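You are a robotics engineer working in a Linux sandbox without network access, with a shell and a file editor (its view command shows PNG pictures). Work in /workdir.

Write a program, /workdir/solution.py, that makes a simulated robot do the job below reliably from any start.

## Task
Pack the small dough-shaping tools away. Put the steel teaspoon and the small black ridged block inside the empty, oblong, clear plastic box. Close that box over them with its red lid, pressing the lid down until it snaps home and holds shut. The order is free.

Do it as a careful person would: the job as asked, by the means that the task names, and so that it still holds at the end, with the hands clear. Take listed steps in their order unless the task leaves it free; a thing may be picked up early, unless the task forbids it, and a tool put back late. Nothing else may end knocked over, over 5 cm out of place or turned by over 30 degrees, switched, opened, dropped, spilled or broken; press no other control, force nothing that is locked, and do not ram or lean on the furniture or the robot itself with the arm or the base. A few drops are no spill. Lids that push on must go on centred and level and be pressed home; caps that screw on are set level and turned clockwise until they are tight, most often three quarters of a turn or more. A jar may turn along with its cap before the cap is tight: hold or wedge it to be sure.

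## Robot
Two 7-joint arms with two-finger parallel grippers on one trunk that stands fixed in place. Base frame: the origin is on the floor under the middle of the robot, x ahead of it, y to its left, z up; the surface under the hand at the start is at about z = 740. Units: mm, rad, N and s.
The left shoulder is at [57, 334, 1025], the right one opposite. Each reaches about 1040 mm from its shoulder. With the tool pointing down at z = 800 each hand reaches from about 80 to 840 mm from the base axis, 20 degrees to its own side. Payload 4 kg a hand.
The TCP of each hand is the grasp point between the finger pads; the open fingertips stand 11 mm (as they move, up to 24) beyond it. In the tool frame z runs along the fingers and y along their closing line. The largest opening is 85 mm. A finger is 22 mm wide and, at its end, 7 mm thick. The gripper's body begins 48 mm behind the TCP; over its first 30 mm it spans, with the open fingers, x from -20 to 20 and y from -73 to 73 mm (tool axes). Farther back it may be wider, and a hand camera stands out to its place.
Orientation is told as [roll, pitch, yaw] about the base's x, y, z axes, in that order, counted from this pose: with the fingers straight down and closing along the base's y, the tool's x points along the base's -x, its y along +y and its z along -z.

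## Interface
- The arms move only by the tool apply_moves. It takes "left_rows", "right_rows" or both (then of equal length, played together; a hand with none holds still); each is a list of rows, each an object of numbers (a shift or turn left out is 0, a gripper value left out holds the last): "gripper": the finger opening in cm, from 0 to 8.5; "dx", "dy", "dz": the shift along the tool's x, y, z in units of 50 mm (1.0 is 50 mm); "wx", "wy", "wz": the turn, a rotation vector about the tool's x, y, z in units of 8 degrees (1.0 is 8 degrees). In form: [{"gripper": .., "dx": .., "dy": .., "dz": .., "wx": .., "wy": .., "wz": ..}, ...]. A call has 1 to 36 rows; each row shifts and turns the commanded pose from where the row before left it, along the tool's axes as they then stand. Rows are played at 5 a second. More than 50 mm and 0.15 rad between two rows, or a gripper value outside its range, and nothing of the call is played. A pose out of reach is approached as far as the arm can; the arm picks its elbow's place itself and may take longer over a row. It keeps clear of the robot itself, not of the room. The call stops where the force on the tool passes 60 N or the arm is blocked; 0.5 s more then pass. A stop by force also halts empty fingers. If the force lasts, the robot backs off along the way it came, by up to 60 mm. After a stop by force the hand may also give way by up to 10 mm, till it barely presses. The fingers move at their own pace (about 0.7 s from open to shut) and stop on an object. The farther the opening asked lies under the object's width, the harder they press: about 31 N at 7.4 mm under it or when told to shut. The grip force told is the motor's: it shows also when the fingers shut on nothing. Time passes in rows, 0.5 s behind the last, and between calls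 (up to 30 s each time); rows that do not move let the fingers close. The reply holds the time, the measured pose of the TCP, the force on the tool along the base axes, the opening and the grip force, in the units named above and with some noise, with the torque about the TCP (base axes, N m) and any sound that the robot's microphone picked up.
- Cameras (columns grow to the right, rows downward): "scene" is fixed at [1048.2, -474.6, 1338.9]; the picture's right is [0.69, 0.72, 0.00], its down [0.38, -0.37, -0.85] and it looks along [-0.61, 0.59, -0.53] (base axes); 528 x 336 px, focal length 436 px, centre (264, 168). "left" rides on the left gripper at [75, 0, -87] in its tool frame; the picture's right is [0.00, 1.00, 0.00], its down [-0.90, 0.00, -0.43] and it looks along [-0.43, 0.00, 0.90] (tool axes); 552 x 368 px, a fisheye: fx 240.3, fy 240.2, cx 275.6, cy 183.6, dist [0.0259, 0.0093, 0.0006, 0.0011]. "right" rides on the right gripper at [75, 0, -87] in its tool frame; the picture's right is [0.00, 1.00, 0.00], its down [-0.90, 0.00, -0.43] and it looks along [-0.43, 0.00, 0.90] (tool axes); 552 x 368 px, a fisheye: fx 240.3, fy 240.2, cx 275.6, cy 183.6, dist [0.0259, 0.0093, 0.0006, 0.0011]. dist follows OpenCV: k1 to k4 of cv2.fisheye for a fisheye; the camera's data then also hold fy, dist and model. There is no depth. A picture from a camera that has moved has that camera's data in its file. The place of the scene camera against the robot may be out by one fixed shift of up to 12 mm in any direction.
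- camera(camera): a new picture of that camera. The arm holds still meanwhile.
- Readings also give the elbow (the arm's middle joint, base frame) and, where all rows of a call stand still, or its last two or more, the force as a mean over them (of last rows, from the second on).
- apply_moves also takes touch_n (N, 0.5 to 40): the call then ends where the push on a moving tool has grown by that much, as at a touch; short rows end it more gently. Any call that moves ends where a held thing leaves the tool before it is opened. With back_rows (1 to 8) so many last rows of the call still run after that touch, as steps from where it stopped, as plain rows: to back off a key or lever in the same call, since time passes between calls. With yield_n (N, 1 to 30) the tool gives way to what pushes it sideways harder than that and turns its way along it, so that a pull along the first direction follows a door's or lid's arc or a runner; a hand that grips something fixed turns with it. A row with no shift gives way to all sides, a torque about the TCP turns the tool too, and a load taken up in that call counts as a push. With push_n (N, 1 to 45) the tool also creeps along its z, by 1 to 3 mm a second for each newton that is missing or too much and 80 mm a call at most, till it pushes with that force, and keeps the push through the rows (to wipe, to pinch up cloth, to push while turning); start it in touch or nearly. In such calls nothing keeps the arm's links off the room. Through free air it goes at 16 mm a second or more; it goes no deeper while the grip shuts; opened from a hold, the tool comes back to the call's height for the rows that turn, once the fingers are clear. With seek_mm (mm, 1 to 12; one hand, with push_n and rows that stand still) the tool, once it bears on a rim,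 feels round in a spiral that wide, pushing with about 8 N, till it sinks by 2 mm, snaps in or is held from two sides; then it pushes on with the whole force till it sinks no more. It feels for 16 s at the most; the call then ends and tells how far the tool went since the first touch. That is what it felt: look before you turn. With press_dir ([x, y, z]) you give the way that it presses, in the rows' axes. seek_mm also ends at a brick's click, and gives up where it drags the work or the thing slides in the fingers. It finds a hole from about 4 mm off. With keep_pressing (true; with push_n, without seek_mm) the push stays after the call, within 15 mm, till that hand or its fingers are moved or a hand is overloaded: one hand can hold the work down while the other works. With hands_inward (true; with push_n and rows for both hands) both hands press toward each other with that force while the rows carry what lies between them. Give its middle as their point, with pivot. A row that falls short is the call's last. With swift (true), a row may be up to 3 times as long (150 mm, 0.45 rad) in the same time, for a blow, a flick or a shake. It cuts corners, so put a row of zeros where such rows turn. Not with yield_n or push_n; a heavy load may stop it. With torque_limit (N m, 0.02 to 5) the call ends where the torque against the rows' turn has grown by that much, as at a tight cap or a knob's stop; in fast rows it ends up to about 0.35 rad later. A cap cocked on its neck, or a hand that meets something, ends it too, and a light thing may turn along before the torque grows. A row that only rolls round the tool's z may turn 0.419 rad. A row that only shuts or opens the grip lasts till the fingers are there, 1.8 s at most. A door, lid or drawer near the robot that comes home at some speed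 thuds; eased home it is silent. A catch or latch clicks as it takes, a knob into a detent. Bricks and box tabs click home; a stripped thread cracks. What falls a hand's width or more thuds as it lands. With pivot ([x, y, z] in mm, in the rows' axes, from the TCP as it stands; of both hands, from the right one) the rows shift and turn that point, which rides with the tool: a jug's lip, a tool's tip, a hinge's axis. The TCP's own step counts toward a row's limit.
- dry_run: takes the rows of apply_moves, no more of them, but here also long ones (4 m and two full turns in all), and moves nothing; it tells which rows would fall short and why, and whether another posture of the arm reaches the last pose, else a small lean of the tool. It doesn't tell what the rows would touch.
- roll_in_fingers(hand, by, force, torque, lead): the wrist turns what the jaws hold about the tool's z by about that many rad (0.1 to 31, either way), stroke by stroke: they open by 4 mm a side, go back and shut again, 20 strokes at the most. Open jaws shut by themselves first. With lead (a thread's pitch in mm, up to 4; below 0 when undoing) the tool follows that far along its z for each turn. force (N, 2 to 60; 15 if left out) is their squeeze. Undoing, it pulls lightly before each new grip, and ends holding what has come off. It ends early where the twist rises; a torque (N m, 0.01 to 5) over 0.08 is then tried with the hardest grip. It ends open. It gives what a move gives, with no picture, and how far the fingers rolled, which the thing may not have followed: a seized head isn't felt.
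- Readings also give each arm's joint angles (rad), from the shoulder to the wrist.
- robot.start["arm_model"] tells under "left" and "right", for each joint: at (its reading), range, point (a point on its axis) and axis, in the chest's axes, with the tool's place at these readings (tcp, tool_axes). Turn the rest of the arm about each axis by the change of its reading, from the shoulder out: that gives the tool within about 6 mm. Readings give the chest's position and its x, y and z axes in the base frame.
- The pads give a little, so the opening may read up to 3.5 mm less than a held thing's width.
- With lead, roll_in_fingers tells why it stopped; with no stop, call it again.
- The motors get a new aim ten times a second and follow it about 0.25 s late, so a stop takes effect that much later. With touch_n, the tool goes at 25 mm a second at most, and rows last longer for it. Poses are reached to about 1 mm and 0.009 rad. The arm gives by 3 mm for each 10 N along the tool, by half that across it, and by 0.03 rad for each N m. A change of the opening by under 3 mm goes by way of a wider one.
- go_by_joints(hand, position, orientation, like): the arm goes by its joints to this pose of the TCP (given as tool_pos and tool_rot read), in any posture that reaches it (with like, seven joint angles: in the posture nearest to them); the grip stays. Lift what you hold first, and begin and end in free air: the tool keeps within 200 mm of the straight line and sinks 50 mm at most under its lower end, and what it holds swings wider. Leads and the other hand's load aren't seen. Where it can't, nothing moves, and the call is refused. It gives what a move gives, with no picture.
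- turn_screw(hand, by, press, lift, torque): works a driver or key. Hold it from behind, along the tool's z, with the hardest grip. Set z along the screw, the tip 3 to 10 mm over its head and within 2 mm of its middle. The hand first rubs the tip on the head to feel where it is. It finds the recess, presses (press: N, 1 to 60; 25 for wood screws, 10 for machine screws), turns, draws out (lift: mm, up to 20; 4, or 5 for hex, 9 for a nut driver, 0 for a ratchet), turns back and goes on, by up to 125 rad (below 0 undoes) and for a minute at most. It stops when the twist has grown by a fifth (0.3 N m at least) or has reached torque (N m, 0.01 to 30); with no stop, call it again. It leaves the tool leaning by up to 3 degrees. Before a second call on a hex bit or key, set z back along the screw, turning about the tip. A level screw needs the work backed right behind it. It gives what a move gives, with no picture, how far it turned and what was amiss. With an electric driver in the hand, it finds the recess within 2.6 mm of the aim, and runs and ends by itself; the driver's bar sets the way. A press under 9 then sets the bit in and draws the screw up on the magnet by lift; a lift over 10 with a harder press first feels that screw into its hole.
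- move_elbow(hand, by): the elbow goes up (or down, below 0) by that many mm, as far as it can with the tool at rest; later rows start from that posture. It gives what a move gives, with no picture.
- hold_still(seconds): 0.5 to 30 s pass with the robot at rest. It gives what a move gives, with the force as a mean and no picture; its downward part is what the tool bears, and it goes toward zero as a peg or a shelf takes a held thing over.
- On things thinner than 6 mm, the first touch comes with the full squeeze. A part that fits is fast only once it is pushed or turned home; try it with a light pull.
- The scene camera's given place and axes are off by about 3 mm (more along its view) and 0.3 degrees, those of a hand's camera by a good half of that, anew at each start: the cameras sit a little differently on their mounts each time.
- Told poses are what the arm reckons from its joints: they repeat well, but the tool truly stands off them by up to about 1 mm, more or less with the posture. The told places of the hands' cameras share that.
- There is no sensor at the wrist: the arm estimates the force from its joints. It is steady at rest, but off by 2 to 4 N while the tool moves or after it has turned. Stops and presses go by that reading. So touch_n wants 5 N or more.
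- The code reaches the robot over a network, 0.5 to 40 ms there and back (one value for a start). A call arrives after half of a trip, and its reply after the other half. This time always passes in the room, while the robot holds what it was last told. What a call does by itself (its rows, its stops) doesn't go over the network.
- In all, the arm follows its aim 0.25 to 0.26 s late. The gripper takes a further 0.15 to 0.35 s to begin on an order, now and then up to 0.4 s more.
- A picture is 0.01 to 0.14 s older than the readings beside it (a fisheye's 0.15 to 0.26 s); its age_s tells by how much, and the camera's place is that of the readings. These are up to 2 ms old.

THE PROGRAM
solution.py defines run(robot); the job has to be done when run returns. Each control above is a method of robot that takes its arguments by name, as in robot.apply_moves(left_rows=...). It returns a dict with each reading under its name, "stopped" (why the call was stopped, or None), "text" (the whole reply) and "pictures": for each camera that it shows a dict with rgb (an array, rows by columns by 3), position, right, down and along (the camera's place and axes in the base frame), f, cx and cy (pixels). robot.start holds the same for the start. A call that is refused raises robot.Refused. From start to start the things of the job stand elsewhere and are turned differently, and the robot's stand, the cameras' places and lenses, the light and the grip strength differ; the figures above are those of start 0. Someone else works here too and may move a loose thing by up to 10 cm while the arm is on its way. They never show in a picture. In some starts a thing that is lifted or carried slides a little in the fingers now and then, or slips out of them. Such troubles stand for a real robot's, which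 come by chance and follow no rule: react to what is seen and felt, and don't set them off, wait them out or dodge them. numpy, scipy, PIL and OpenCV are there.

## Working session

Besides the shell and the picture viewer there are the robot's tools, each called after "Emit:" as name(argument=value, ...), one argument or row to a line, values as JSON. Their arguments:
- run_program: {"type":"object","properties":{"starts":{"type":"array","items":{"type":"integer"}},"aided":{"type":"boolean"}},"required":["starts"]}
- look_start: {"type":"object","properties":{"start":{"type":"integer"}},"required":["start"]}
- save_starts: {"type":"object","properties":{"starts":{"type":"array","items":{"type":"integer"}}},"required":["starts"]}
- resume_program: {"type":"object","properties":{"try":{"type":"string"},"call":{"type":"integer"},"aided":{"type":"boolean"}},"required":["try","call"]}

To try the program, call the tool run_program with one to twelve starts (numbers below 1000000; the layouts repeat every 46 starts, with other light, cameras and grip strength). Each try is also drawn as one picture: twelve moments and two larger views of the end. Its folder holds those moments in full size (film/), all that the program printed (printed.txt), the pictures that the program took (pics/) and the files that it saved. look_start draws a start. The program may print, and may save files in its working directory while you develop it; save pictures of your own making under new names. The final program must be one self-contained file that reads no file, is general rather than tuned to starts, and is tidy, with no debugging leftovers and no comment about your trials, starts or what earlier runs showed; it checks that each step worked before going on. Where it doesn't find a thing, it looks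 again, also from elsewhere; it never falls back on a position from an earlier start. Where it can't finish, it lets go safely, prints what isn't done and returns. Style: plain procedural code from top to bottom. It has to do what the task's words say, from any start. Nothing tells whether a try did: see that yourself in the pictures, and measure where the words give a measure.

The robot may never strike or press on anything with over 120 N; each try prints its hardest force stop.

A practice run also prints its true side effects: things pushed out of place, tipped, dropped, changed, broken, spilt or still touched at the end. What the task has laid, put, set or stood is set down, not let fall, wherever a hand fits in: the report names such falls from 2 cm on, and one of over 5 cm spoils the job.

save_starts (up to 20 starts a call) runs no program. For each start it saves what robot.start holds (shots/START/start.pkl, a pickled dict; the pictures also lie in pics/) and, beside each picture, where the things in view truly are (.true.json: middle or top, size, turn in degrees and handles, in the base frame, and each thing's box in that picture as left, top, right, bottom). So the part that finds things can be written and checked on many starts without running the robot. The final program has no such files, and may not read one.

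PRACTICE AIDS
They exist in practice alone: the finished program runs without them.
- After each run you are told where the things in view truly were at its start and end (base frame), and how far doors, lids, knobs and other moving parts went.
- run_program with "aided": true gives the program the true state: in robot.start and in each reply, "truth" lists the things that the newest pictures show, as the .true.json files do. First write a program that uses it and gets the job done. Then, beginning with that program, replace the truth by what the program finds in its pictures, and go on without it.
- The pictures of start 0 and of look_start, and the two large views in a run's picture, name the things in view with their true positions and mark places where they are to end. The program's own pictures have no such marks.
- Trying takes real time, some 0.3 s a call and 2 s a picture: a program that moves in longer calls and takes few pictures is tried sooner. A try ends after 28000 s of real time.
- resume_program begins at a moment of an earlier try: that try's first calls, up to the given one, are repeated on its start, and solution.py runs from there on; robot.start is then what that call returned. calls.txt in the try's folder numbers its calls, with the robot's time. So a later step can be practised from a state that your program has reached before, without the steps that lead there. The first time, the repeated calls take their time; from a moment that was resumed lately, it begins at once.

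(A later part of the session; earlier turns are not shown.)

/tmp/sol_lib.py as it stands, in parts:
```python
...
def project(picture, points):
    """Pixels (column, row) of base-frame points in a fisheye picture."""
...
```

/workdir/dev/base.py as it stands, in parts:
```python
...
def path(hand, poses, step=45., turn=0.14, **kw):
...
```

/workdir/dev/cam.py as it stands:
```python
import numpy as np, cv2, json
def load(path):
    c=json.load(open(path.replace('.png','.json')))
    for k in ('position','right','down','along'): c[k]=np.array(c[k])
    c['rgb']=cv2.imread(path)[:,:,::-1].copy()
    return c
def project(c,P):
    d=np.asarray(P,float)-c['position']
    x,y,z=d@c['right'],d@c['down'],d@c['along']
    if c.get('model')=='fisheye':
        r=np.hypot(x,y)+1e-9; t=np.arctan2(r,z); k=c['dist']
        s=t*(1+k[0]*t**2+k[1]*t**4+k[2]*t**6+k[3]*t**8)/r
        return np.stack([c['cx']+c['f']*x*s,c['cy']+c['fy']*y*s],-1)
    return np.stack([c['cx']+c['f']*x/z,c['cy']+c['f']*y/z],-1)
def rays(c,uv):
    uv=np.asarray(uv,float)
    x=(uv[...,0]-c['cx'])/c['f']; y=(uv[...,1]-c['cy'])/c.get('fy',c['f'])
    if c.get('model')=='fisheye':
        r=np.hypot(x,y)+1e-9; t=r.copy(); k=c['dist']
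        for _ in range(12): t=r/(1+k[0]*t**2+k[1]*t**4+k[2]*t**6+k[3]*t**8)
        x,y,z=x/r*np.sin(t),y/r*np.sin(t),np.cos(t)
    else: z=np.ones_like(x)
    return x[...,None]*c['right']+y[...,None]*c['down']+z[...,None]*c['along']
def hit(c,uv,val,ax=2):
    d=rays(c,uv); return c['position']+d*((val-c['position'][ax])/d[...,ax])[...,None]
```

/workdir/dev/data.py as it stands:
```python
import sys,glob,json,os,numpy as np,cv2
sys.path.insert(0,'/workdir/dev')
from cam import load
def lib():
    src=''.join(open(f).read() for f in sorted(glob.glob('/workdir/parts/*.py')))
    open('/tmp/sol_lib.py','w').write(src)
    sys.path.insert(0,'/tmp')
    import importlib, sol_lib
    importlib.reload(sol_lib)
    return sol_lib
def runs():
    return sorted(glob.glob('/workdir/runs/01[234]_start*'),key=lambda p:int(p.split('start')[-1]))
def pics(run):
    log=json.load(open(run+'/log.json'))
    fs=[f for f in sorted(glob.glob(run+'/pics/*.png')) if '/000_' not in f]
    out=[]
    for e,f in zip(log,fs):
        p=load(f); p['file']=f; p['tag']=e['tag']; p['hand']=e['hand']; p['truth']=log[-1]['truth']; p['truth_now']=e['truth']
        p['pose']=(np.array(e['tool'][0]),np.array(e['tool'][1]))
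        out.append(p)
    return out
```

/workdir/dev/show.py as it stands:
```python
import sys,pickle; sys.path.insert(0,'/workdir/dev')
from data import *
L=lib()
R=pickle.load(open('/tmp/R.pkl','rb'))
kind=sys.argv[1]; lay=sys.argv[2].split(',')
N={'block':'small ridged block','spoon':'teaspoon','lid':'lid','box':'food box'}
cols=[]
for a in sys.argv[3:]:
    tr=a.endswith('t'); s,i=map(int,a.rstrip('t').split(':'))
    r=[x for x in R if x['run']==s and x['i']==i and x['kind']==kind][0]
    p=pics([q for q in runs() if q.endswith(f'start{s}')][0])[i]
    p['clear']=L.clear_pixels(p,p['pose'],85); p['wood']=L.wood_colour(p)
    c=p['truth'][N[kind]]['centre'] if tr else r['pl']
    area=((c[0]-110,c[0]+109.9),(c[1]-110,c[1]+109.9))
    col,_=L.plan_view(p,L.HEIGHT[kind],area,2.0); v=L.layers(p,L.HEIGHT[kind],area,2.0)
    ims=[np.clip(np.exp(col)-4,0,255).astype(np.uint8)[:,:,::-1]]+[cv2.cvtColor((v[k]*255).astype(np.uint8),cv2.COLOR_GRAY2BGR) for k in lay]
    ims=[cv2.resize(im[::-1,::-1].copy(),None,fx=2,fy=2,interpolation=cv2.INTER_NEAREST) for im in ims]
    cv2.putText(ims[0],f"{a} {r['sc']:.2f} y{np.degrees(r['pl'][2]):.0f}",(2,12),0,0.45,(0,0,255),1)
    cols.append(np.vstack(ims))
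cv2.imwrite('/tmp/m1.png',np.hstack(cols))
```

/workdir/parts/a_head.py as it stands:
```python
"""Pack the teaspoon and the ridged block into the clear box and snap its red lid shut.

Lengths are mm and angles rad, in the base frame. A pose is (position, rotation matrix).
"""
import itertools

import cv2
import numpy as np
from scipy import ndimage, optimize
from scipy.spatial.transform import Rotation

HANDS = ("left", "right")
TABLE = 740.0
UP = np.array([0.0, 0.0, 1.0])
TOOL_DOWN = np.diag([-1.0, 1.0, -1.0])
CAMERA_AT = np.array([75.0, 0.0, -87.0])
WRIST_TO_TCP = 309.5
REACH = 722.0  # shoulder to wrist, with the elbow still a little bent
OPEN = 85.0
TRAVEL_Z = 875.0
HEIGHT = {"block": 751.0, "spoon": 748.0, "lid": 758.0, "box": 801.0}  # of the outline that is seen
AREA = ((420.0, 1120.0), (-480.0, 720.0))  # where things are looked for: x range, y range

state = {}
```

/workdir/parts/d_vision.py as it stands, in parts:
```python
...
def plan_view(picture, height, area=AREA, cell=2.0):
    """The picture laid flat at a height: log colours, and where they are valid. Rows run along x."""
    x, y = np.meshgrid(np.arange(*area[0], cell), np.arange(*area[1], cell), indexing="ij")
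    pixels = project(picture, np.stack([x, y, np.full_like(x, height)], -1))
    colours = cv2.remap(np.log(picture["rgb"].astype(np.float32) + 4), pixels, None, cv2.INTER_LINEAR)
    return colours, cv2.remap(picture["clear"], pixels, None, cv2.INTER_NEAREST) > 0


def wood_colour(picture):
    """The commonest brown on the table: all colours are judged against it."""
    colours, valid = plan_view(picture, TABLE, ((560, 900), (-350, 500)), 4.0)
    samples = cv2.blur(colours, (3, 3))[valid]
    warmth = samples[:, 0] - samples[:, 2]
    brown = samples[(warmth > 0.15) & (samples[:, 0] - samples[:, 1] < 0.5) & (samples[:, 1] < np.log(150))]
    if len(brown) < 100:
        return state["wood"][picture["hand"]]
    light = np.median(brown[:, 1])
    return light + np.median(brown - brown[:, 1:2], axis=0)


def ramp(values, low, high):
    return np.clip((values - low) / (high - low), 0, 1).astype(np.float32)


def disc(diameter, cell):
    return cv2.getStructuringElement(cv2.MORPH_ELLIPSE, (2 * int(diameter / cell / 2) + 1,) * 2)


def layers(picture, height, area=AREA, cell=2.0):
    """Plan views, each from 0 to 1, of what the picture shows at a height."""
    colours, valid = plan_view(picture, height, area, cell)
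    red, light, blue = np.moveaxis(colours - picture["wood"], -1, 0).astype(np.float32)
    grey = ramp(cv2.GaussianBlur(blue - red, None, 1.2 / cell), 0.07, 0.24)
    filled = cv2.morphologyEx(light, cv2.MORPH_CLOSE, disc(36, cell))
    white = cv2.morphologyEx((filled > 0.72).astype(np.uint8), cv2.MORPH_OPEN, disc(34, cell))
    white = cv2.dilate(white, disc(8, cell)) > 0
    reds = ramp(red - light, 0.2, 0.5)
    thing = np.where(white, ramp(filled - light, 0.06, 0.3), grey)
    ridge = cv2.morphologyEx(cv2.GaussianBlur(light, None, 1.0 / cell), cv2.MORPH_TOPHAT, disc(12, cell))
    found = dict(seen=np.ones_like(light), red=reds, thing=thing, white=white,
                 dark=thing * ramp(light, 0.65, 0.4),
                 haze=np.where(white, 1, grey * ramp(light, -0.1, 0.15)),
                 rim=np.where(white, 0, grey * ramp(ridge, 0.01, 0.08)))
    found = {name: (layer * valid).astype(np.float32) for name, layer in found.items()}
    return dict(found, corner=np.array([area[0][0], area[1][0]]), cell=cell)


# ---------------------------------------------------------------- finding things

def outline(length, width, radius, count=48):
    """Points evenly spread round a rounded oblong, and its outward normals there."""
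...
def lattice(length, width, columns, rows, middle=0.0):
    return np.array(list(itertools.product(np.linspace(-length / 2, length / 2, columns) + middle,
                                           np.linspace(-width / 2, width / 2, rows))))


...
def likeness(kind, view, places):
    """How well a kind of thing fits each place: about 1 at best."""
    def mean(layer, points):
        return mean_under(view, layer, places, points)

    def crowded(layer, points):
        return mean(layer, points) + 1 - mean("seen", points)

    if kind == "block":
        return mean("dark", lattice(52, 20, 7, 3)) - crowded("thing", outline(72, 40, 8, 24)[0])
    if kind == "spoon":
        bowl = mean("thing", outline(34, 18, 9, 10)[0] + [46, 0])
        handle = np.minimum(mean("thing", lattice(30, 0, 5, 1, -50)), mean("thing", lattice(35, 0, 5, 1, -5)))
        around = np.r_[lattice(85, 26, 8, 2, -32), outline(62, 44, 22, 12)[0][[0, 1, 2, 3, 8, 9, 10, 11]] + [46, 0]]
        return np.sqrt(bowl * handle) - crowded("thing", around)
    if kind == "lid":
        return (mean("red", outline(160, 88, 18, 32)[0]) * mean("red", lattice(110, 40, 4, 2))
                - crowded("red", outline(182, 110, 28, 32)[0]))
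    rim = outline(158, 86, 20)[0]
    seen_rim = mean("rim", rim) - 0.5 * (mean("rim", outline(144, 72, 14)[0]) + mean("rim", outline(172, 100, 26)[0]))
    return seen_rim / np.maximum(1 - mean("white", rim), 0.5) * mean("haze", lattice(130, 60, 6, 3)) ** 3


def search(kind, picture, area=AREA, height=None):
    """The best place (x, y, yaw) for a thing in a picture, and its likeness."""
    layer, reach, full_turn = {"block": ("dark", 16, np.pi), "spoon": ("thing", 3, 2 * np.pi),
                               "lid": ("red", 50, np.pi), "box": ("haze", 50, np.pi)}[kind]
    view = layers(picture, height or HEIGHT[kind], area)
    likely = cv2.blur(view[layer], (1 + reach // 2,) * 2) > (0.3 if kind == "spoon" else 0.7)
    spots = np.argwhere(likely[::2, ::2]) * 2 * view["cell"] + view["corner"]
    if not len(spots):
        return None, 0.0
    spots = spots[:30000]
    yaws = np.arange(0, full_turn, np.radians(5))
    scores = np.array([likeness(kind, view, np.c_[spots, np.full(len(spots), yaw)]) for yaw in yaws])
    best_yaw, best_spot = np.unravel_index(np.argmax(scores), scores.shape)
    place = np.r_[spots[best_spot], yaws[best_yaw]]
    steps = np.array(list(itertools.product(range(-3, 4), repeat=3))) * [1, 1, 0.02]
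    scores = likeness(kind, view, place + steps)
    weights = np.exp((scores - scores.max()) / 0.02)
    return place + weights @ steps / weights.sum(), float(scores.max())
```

View /tmp/m2.png

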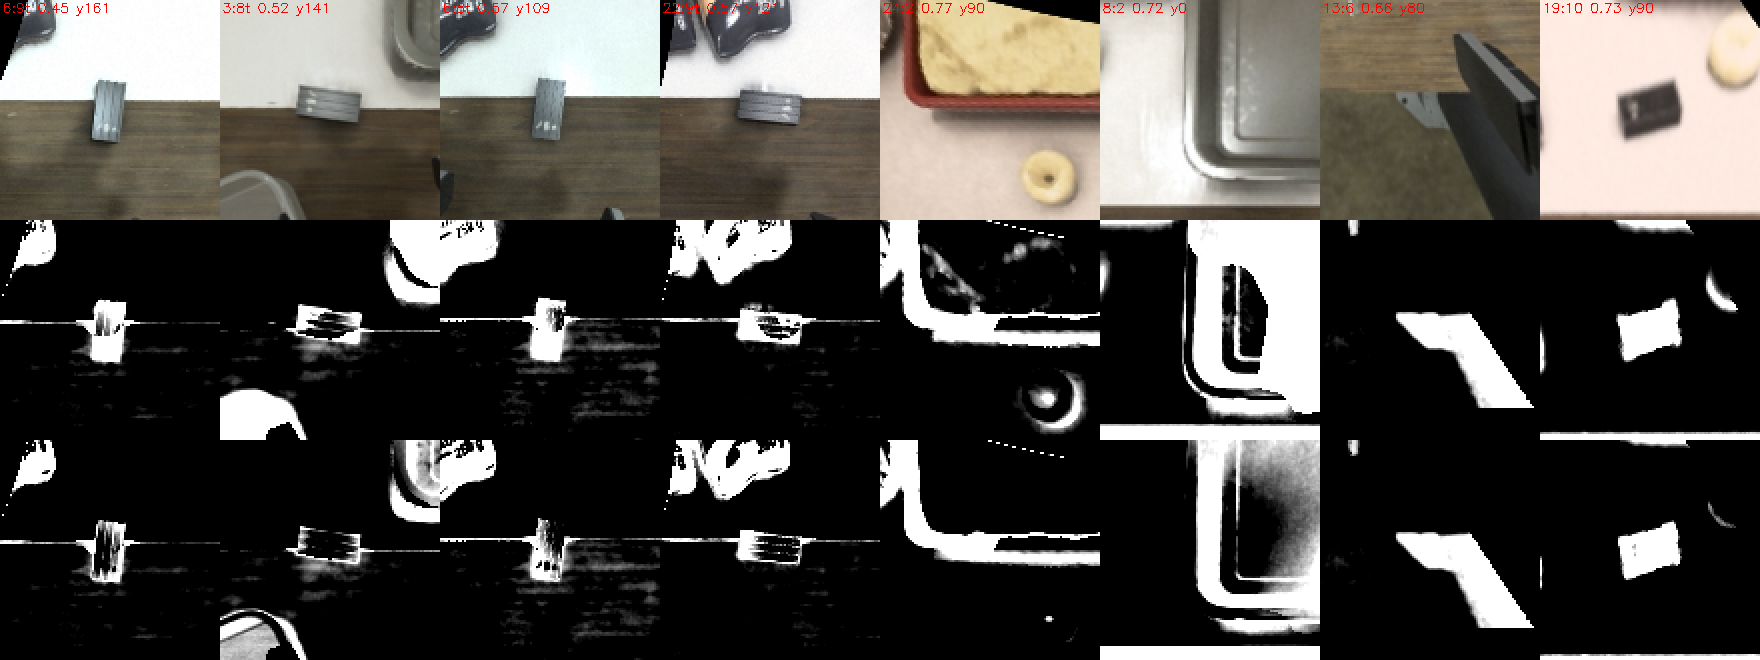

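View /tmp/m1.png

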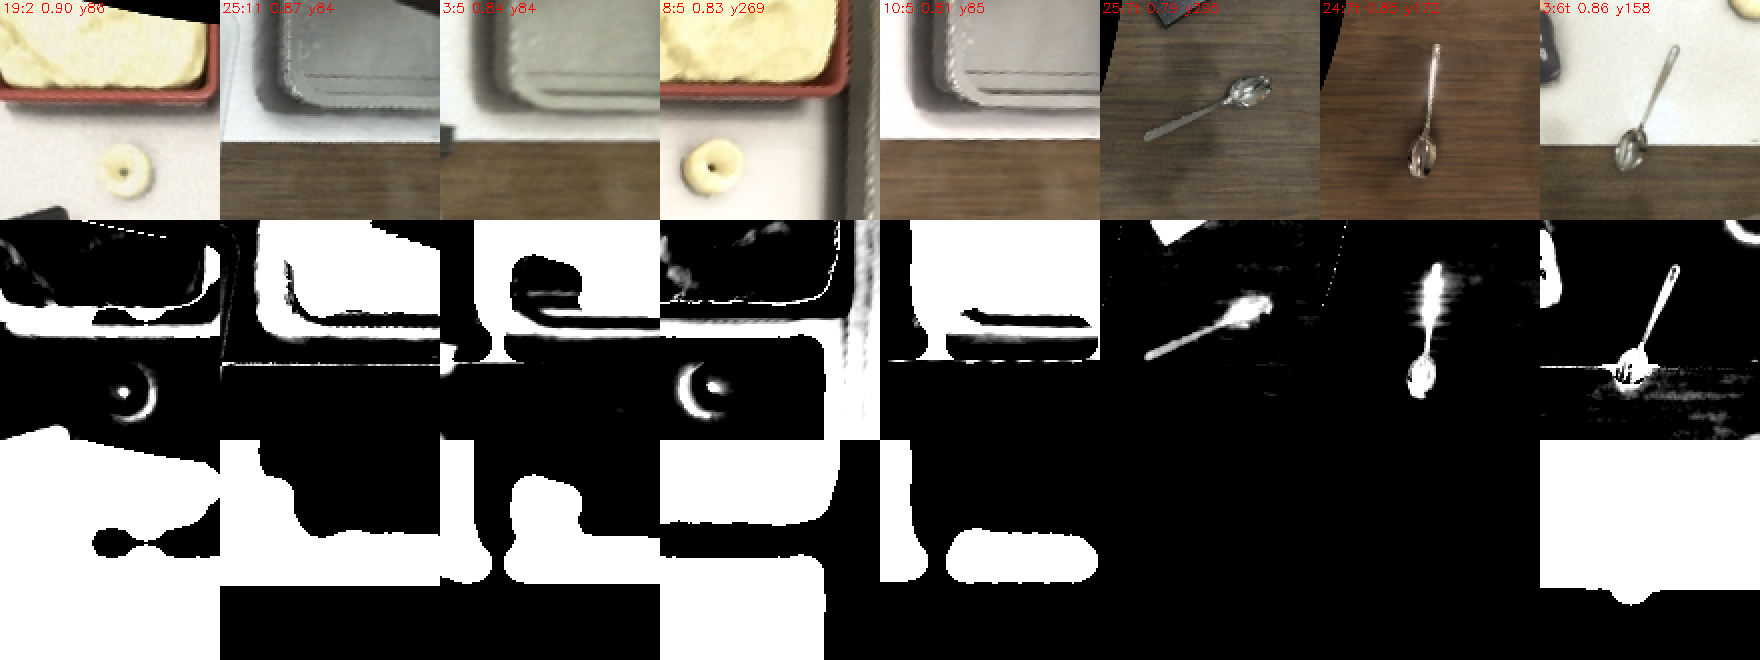

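```bash
cd /workdir && python - <<'E'
src=open('parts/d_vision.py').read()
a=src.index('def layers('); b=src.index('# ---------------------------------------------------------------- finding things')
src=src[:a]+'''def layers(picture, height, area=AREA, cell=2.0):
    """Plan views, each from 0 to 1, of what the picture shows at a height."""
    colours, valid = plan_view(picture, height, area, cell)
    red, light, blue = np.moveaxis(colours - picture["wood"], -1, 0).astype(np.float32)
    grey = ramp(cv2.GaussianBlur(blue - red, None, 1.2 / cell), 0.08, 0.25)
    reds = ramp(red - light, 0.2, 0.5)
    wood = (1 - grey) * (1 - reds) * ramp(light, 0.8, 0.5)
    level = np.maximum(cv2.morphologyEx(light, cv2.MORPH_CLOSE, disc(30, cell)), picture["mat"] - 0.12)
    mat = grey * ramp(light - level, -0.3, -0.08)
    white = cv2.morphologyEx(cv2.morphologyEx(mat, cv2.MORPH_OPEN, disc(10, cell)), cv2.MORPH_CLOSE, disc(16, cell))
    white = cv2.dilate(white, disc(8, cell))
    border = white * cv2.dilate(wood, disc(8, cell))
    thing = np.clip(1 - wood - mat * white - border, 0, 1)
    ridge = cv2.morphologyEx(cv2.GaussianBlur(light, None, 1.0 / cell), cv2.MORPH_TOPHAT, disc(12, cell))
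    pale = ramp(light - picture["mat"], -0.35, -0.2)
    found = dict(seen=np.ones_like(light), red=reds, thing=thing, steel=thing * grey * (1 - reds), pale=pale, wood=wood,
                 haze=grey * ramp(light, -0.1, 0.15), rim=(1 - pale) * grey * ramp(ridge, 0.01, 0.08))
    found = {name: (layer * valid).astype(np.float32) for name, layer in found.items()}
    return dict(found, corner=np.array([area[0][0], area[1][0]]), cell=cell)


'''+src[b:]
a=src.index('def wood_colour('); b=src.index('def ramp(')
src=src[:a]+'''def table_colours(picture):
    """The log colour of the bare wood, and how much lighter the white mat is."""
    colours, valid = plan_view(picture, TABLE, cell=4.0)
    samples = cv2.blur(colours, (3, 3))[30:-20][valid[30:-20]]
    red, light, blue = samples.T
    brown = (red - blue > 0.18) & (red - light < 0.5) & (light < np.log(150))
    wood = np.median(light[brown]) + np.median((samples - light[:, None])[brown], axis=0)
    white = (light > wood[1] + 0.8) & (red - blue < 0.25)
    return wood, np.percentile(light[white], 60) - wood[1] if white.sum() > 300 else 1.1


'''+src[b:]
a=src.index('    if kind == "block":'); b=src.index('def search(')
src=src[:a]+'''    if kind == "block":
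        return mean("steel", lattice(52, 20, 7, 3)) - 1.5 * crowded("thing", outline(74, 42, 8, 24)[0])
    if kind == "spoon":
        bowl = mean("steel", outline(34, 18, 9, 10)[0] + [46, 0])
        handle = np.minimum(mean("steel", lattice(30, 0, 5, 1, -50)), mean("steel", lattice(35, 0, 5, 1, -5)))
        around = np.r_[lattice(85, 26, 8, 2, -32), lattice(6, 8, 2, 2, -80),
                       outline(62, 44, 22, 12)[0][[0, 1, 2, 3, 8, 9, 10, 11]] + [46, 0]]
        return np.sqrt(bowl * handle) - 1.5 * crowded("thing", around)
    if kind == "lid":
        return (mean("red", outline(160, 88, 18, 32)[0]) * mean("red", lattice(110, 40, 4, 2))
                - crowded("red", outline(182, 110, 28, 32)[0]))
    rim = outline(158, 86, 20)[0]
    ring = mean("rim", rim) - 0.5 * (mean("rim", outline(144, 72, 14)[0]) + mean("rim", outline(172, 100, 26)[0]))
    return (ring / np.maximum(1 - mean("pale", rim), 0.5) * mean("haze", lattice(130, 60, 6, 3)) ** 3
            * ramp(mean("wood", outline(190, 118, 35, 24)[0]), -0.1, 0.2))


'''+src[b:]
src=src.replace('("dark", 16, np.pi), "spoon": ("thing", 3','("steel", 16, np.pi), "spoon": ("steel", 3')
open('parts/d_vision.py','w').write(src)
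E
sed -i 's/"block": 751.0, "spoon": 748.0/"block": 747.0, "spoon": 747.0/' parts/a_head.py
sed -i "s/p\['wood'\]=L.wood_colour(p)/p['wood'],p['mat']=L.table_colours(p)/" /tmp/t2.py dev/show.py; cp /tmp/t2.py dev/t_search.py
python - <<'E'
import sys; sys.path.insert(0,'/workdir/dev')
from data import *
for r in runs():
    log=json.load(open(r+'/log.json'))
    for n in log[-1]['truth']:
        c={tuple(e['truth'][n]['centre']) for e in log if n in e['truth']}
        if len(c)>1: print(r,n,c)
    print(r[-8:],[(n,t['foot_top_z']) for n,t in log[-1]['truth'].items()])
E
time python dev/t_search.py block spoon box
```

```text
3_start0 [('teaspoon', [740.0, 754.0]), ('small ridged block', [740.0, 753.0]), ('food box', [740.0, 801.0]), ('lid', [740.0, 767.0])]
3_start1 [('teaspoon', [740.0, 754.0]), ('small ridged block', [740.0, 753.0]), ('food box', [740.0, 801.0]), ('lid', [740.0, 767.0])]
3_start2 [('teaspoon', [740.0, 754.0]), ('small ridged block', [740.0, 753.0]), ('food box', [740.0, 801.0]), ('lid', [740.0, 767.0])]
3_start3 [('teaspoon', [740.0, 754.0]), ('small ridged block', [740.0, 753.0]), ('food box', [740.0, 801.0]), ('lid', [740.0, 767.0])]
2_start4 [('teaspoon', [740.0, 754.0]), ('small ridged block', [740.0, 753.0]), ('food box', [740.0, 801.0]), ('lid', [740.0, 767.0])]
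3_start6 [('teaspoon', [740.0, 754.0]), ('small ridged block', [740.0, 753.0]), ('food box', [740.0, 801.0]), ('lid', [740.0, 767.0])]
3_start8 [('teaspoon', [740.0, 754.0]), ('small ridged block', [740.0, 753.0]), ('food box', [740.0, 801.0]), ('lid', [740.0, 767.0])]
2_start9 [('teaspoon', [740.0, 754.0]), ('small ridged block', [740.0, 753.0]), ('food box', [740.0, 801.0]), ('lid', [740.0, 767.0])]
_start10 [('teaspoon', [740.0, 754.0]), ('small ridged block', [740.0, 753.0]), ('food box', [740.0, 801.0]), ('lid', [740.0, 767.0])]
_start12 [('teaspoon', [740.0, 754.0]), ('small ridged block', [740.0, 753.0]), ('food box', [740.0, 801.0]), ('lid', [740.0, 767.0])]
_start13 [('teaspoon', [740.0, 754.0]), ('small ridged block', [740.0, 753.0]), ('food box', [740.0, 801.0]), ('lid', [740.0, 767.0])]
_start15 [('teaspoon', [740.0, 754.0]), ('small ridged block', [740.0, 753.0]), ('food box', [740.0, 801.0]), ('lid', [740.0, 767.0])]
_start16 [('teaspoon', [740.0, 754.0]), ('small ridged block', [740.0, 753.0]), ('food box', [740.0, 801.0]), ('lid', [740.0, 767.0])]
_start17 [('teaspoon', [740.0, 754.0]), ('small ridged block', [740.0, 753.0]), ('food box', [740.0, 801.0]), ('lid', [740.0, 767.0])]
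_start19 [('teaspoon', [740.0, 754.0]), ('small ridged block', [740.0, 753.0]), ('food box', [740.0, 801.0]), ('lid', [740.0, 767.0])]
_start22 [('teaspoon', [740.0, 754.0]), ('small ridged block', [740.0, 753.0]), ('food box', [740.0, 801.0]), ('lid', [740.0, 767.0])]
_start23 [('teaspoon', [740.0, 754.0]), ('small ridged block', [740.0, 753.0]), ('food box', [740.0, 801.0]), ('lid', [740.0, 767.0])]
_start24 [('teaspoon', [740.0, 754.0]), ('small ridged block', [740.0, 753.0]), ('food box', [740.0, 801.0]), ('lid', [740.0, 767.0])]
_start25 [('teaspoon', [740.0, 754.0]), ('small ridged block', [740.0, 753.0]), ('food box', [740.0, 801.0]), ('lid', [740.0, 767.0])]
_start29 [('teaspoon', [740.0, 754.0]), ('small ridged block', [740.0, 753.0]), ('food box', [740.0, 801.0]), ('lid', [740.0, 767.0])]
block time 0.25740001031330656
  false top [(1.0, 0, 1, 16), (0.98, 25, 2, 15), (0.66, 8, 10, 228), (0.66, 2, 10, 321), (0.65, 6, 6, 358), (0.64, 25, 10, 330), (0.64, 6, 3, 360), (0.64, 1, 5, 395), (0.64, 0, 2, 149), (0.63, 29, 0, 81)]
  survey best [(0.94, 3), (0.95, 6), (0.98, 12), (0.98, 22), (0.99, 0), (0.99, 2), (0.99, 9), (0.99, 17)]
  close low [(0.83, 13, 9, np.True_), (0.87, 6, 8, np.True_), (0.88, 3, 9, np.True_), (0.89, 3, 8, np.True_), (0.9, 19, 9, np.True_), (0.9, 29, 8, np.True_)]
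  close err rms [3.   1.6  2.27] max [8.53 4.13 6.2 ]
spoon time 0.6709245894636426
  false top [(0.73, 0, 1, 15), (0.68, 0, 2, 464), (0.67, 24, 12, 422), (0.67, 24, 10, 413), (0.67, 8, 12, 326), (0.67, 6, 5, 650), (0.66, 24, 2, 420), (0.64, 19, 9, 603), (0.64, 15, 9, 334), (0.62, 19, 12, 611)]
  survey best [(0.65, 15), (0.71, 22), (0.73, 25), (0.75, 2), (0.8, 13), (0.84, 16), (0.87, 4), (0.87, 23)]
  close low [(0.61, 25, 7, np.True_), (0.71, 25, 6, np.True_), (0.76, 13, 6, np.True_), (0.79, 24, 7, np.True_), (0.8, 23, 6, np.True_), (0.8, 29, 7, np.True_)]
  close err rms [2.11 1.96 1.06] max [4.87 4.98 2.75]
box time 0.6555388501712254
  false top [(0.36, 22, 2, 602), (0.35, 23, 2, 727), (0.34, 22, 5, 401), (0.34, 9, 8, 462), (0.34, 4, 2, 491), (0.34, 0, 2, 323), (0.33, 16, 8, 340), (0.33, 16, 2, 578), (0.32, 24, 2, 313), (0.31, 12, 2, 360)]
  survey best [(0.61, 2), (0.64, 15), (0.64, 25), (0.65, 17), (0.65, 24), (0.68, 9), (0.69, 8), (0.71, 4)]
  close low [(0.33, 25, 10, np.True_), (0.46, 24, 10, np.True_), (0.47, 4, 11, np.True_), (0.49, 24, 11, np.True_), (0.54, 1, 11, np.True_), (0.55, 25, 11, np.True_)]
  close err rms [1.88 2.71 0.87] max [4.19 8.01 3.64]
real	4m1.683s
user	6m56.800s
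sys	0m17.407s
```

```bash
cd /workdir && python dev/show.py spoon thing,steel 0:2 24:12 24:10 8:12 6:5 24:2 19:9 15:9  && cp /tmp/m1.png /tmp/m2.png && python dev/show.py spoon thing,steel 15:4t 15:3t 22:4t 22:3t 25:4t 2:4t 25:7t 13:6t; python -c "
import cv2,numpy as np
cv2.imwrite('/tmp/m1.png',np.vstack([cv2.imread('/tmp/m2.png'),cv2.imread('/tmp/m1.png')]))"
```

```text
(no output)
```

View /tmp/m1.png

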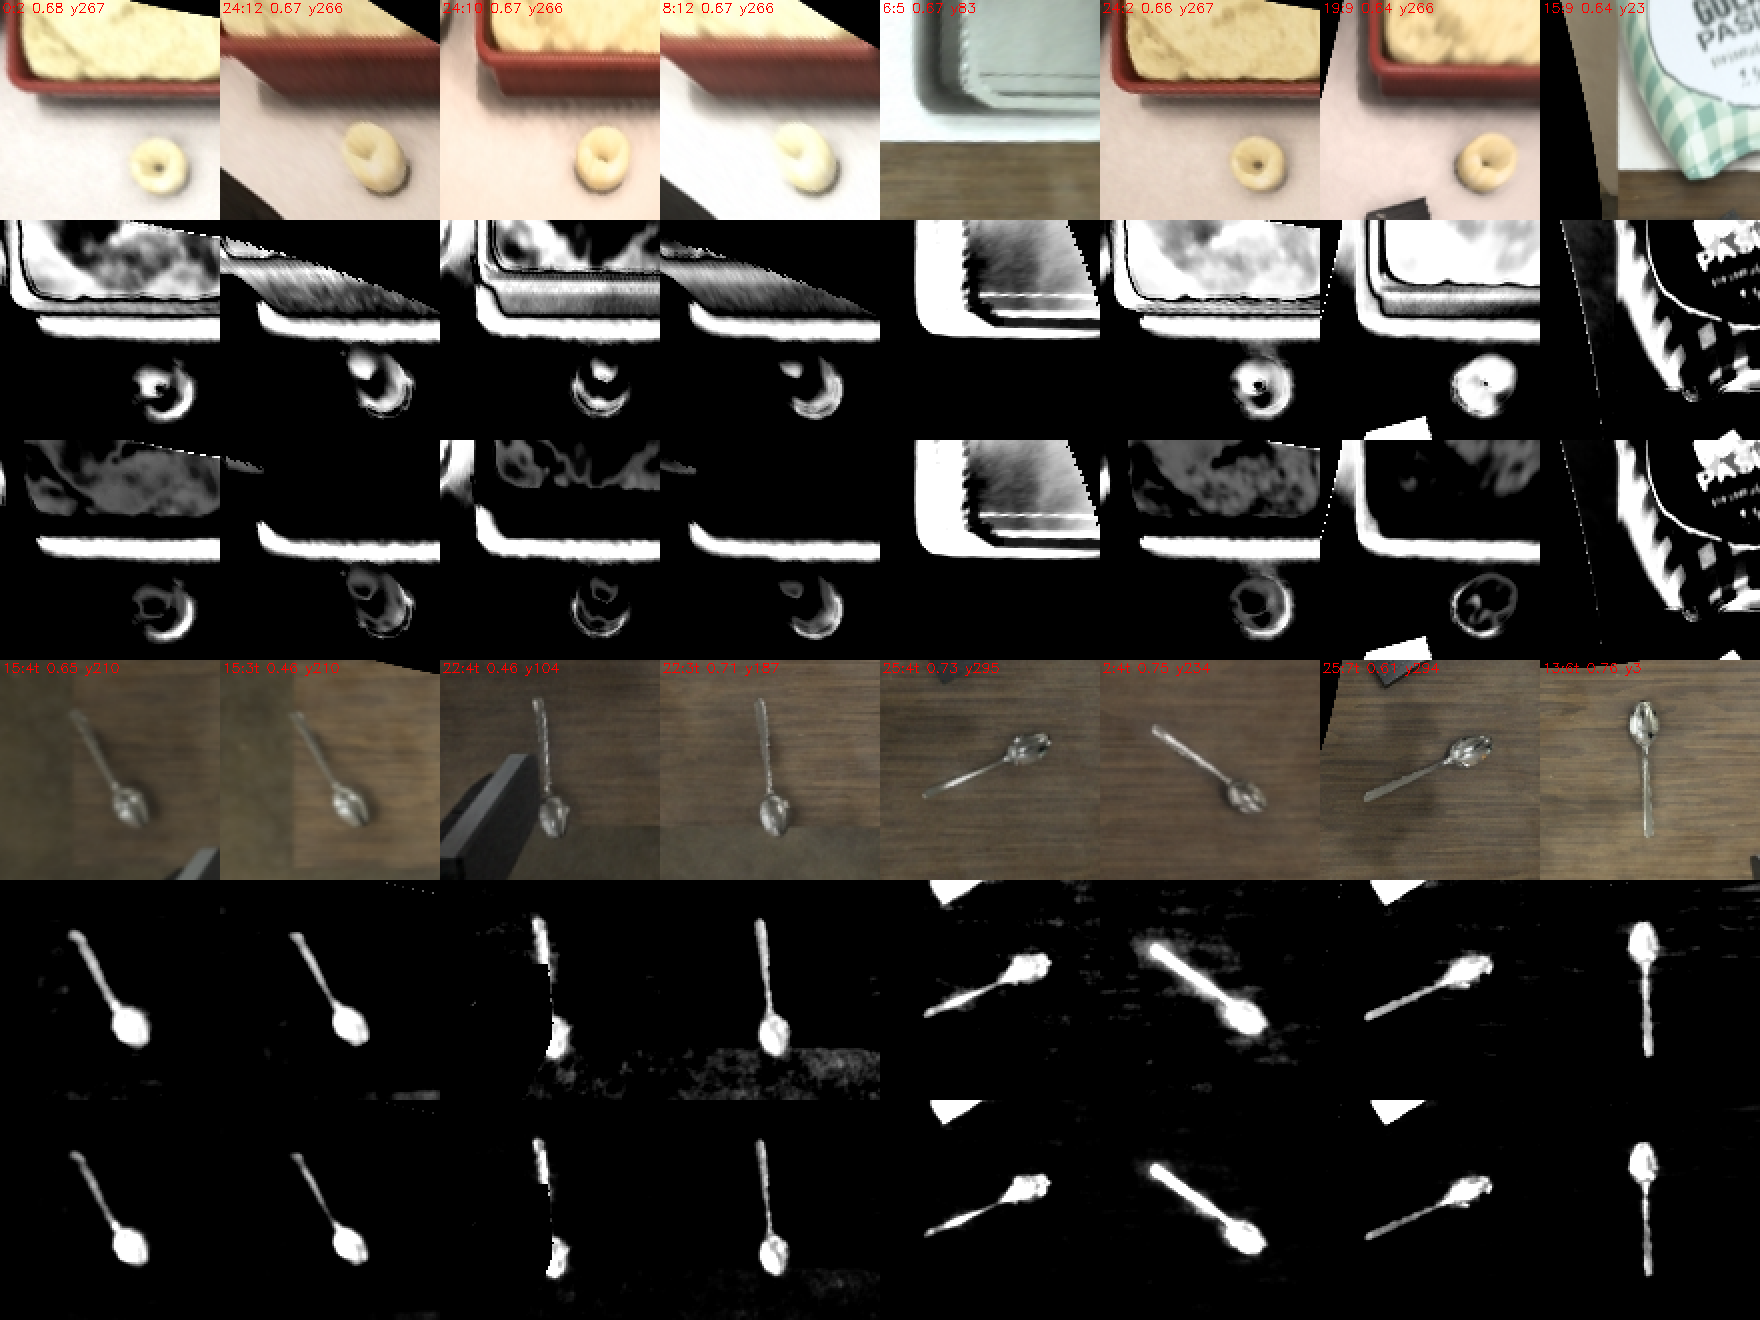

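```bash
cd /workdir && python - <<'E'
src=open('parts/d_vision.py').read()
src=src.replace('''    wood = (1 - grey) * (1 - reds) * ramp(light, 0.8, 0.5)''','''    wood = (1 - grey) * ramp(cv2.GaussianBlur(red - light, None, 1.2 / cell), 0.22, 0.1) * ramp(light, 0.8, 0.5)''')
src=src.replace("steel=thing * grey * (1 - reds)","steel=np.minimum(thing, grey) * (1 - reds)")
a=src.index('    if kind == "spoon":'); b=src.index('    if kind == "lid":')
src=src[:a]+'''    if kind == "spoon":
        bowl = mean("steel", outline(34, 18, 9, 10)[0] + [46, 0])
        handle = np.minimum(mean("steel", lattice(30, 0, 5, 1, -50)), mean("steel", lattice(35, 0, 5, 1, -5)))
        around = np.r_[lattice(85, 26, 6, 2, -32), lattice(75, 44, 4, 2, -32), lattice(24, 44, 3, 2, 46)]
        ends = np.maximum(mean("thing", lattice(8, 6, 2, 2, -84)), mean("thing", lattice(8, 12, 2, 2, 84)))
        return (0.7 * np.sqrt(bowl * np.minimum(1, 1.6 * handle)) + 0.3 * handle * bowl
                - 1.5 * crowded("thing", around) - 0.3 * ends)
'''+src[b:]
open('parts/d_vision.py','w').write(src)
E
time python dev/t_search.py block spoon
```

```text
block time 0.2481494494846889
  false top [(1.0, 0, 1, 16), (0.97, 25, 2, 15), (0.71, 2, 10, 321), (0.7, 8, 10, 228), (0.69, 6, 6, 358), (0.68, 6, 3, 360), (0.68, 0, 2, 149), (0.67, 29, 3, 88), (0.67, 10, 7, 129), (0.67, 2, 0, 324)]
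  survey best [(0.94, 3), (0.96, 6), (0.98, 12), (0.99, 0), (0.99, 2), (0.99, 9), (0.99, 17), (0.99, 22)]
  close low [(0.83, 13, 9, np.True_), (0.87, 6, 8, np.True_), (0.88, 3, 9, np.True_), (0.89, 3, 8, np.True_), (0.9, 19, 9, np.True_), (0.9, 29, 8, np.True_)]
  close err rms [3.02 1.62 2.42] max [8.53 4.13 6.29]
spoon time 0.7200337316308703
  false top [(0.86, 0, 1, 15), (0.81, 0, 2, 18), (0.63, 15, 9, 335), (0.61, 12, 9, 110), (0.61, 9, 5, 465), (0.61, 4, 5, 282), (0.6, 17, 5, 461), (0.56, 19, 5, 504), (0.56, 2, 5, 404), (0.55, 6, 5, 648)]
  survey best [(0.78, 2), (0.87, 25), (0.88, 15), (0.89, 16), (0.89, 22), (0.91, 4), (0.92, 3), (0.92, 8)]
  close low [(0.66, 19, 7, np.True_), (0.81, 24, 7, np.True_), (0.82, 19, 6, np.True_), (0.83, 25, 7, np.True_), (0.85, 25, 6, np.True_), (0.88, 4, 6, np.True_)]
  close err rms [2.16 2.01 0.99] max [6.49 4.78 2.3 ]
real	2m28.807s
user	4m21.581s
sys	0m11.663s
```

```bash
cd /workdir && cat > /tmp/t3.py <<'E'
import sys; sys.path.insert(0,'/workdir/dev')
from data import *
L=lib()
def obj_view(p,t,z,cell=0.4):
    a=np.radians(t['yaw']); u,v=np.meshgrid(np.arange(-110,110,cell),np.arange(70,-70,-cell))
    P=np.stack([t['centre'][0]+u*np.cos(a)-v*np.sin(a),t['centre'][1]+u*np.sin(a)+v*np.cos(a),z(u)],-1)
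    im=cv2.remap(p['rgb'],L.project(p,P),None,cv2.INTER_CUBIC)[:,:,::-1].copy()
    c=p['position']-t['centre']; cu=c[0]*np.cos(a)+c[1]*np.sin(a); cv=-c[0]*np.sin(a)+c[1]*np.cos(a)
    cv2.drawMarker(im,(int((cu+110)/cell),int((70-cv)/cell)),(0,255,0))
    return im
ims=[]
for s in (1,12,24):
    P=pics([q for q in runs() if q.endswith(f'start{s}')][0])
    row=[]
    for p in (P[10],P[12],P[13]):
        t=p['truth'][p['tag']]
        if p['tag']=='lid': im=obj_view(p,t,lambda u:761-0.052*u); o=L.outline(170,98,22,80)[0]
        else: im=obj_view(p,t,lambda u:801+0*u); o=L.outline(162,90,22,80)[0]
        for x,y in o: cv2.circle(im,(int((x+110)/.4),int((70-y)/.4)),1,(255,255,0),-1)
        row.append(im)
    ims.append(np.hstack(row))
cv2.imwrite('/tmp/m1.png',np.vstack(ims))
E
python /tmp/t3.py
```

```text
(no output)
```

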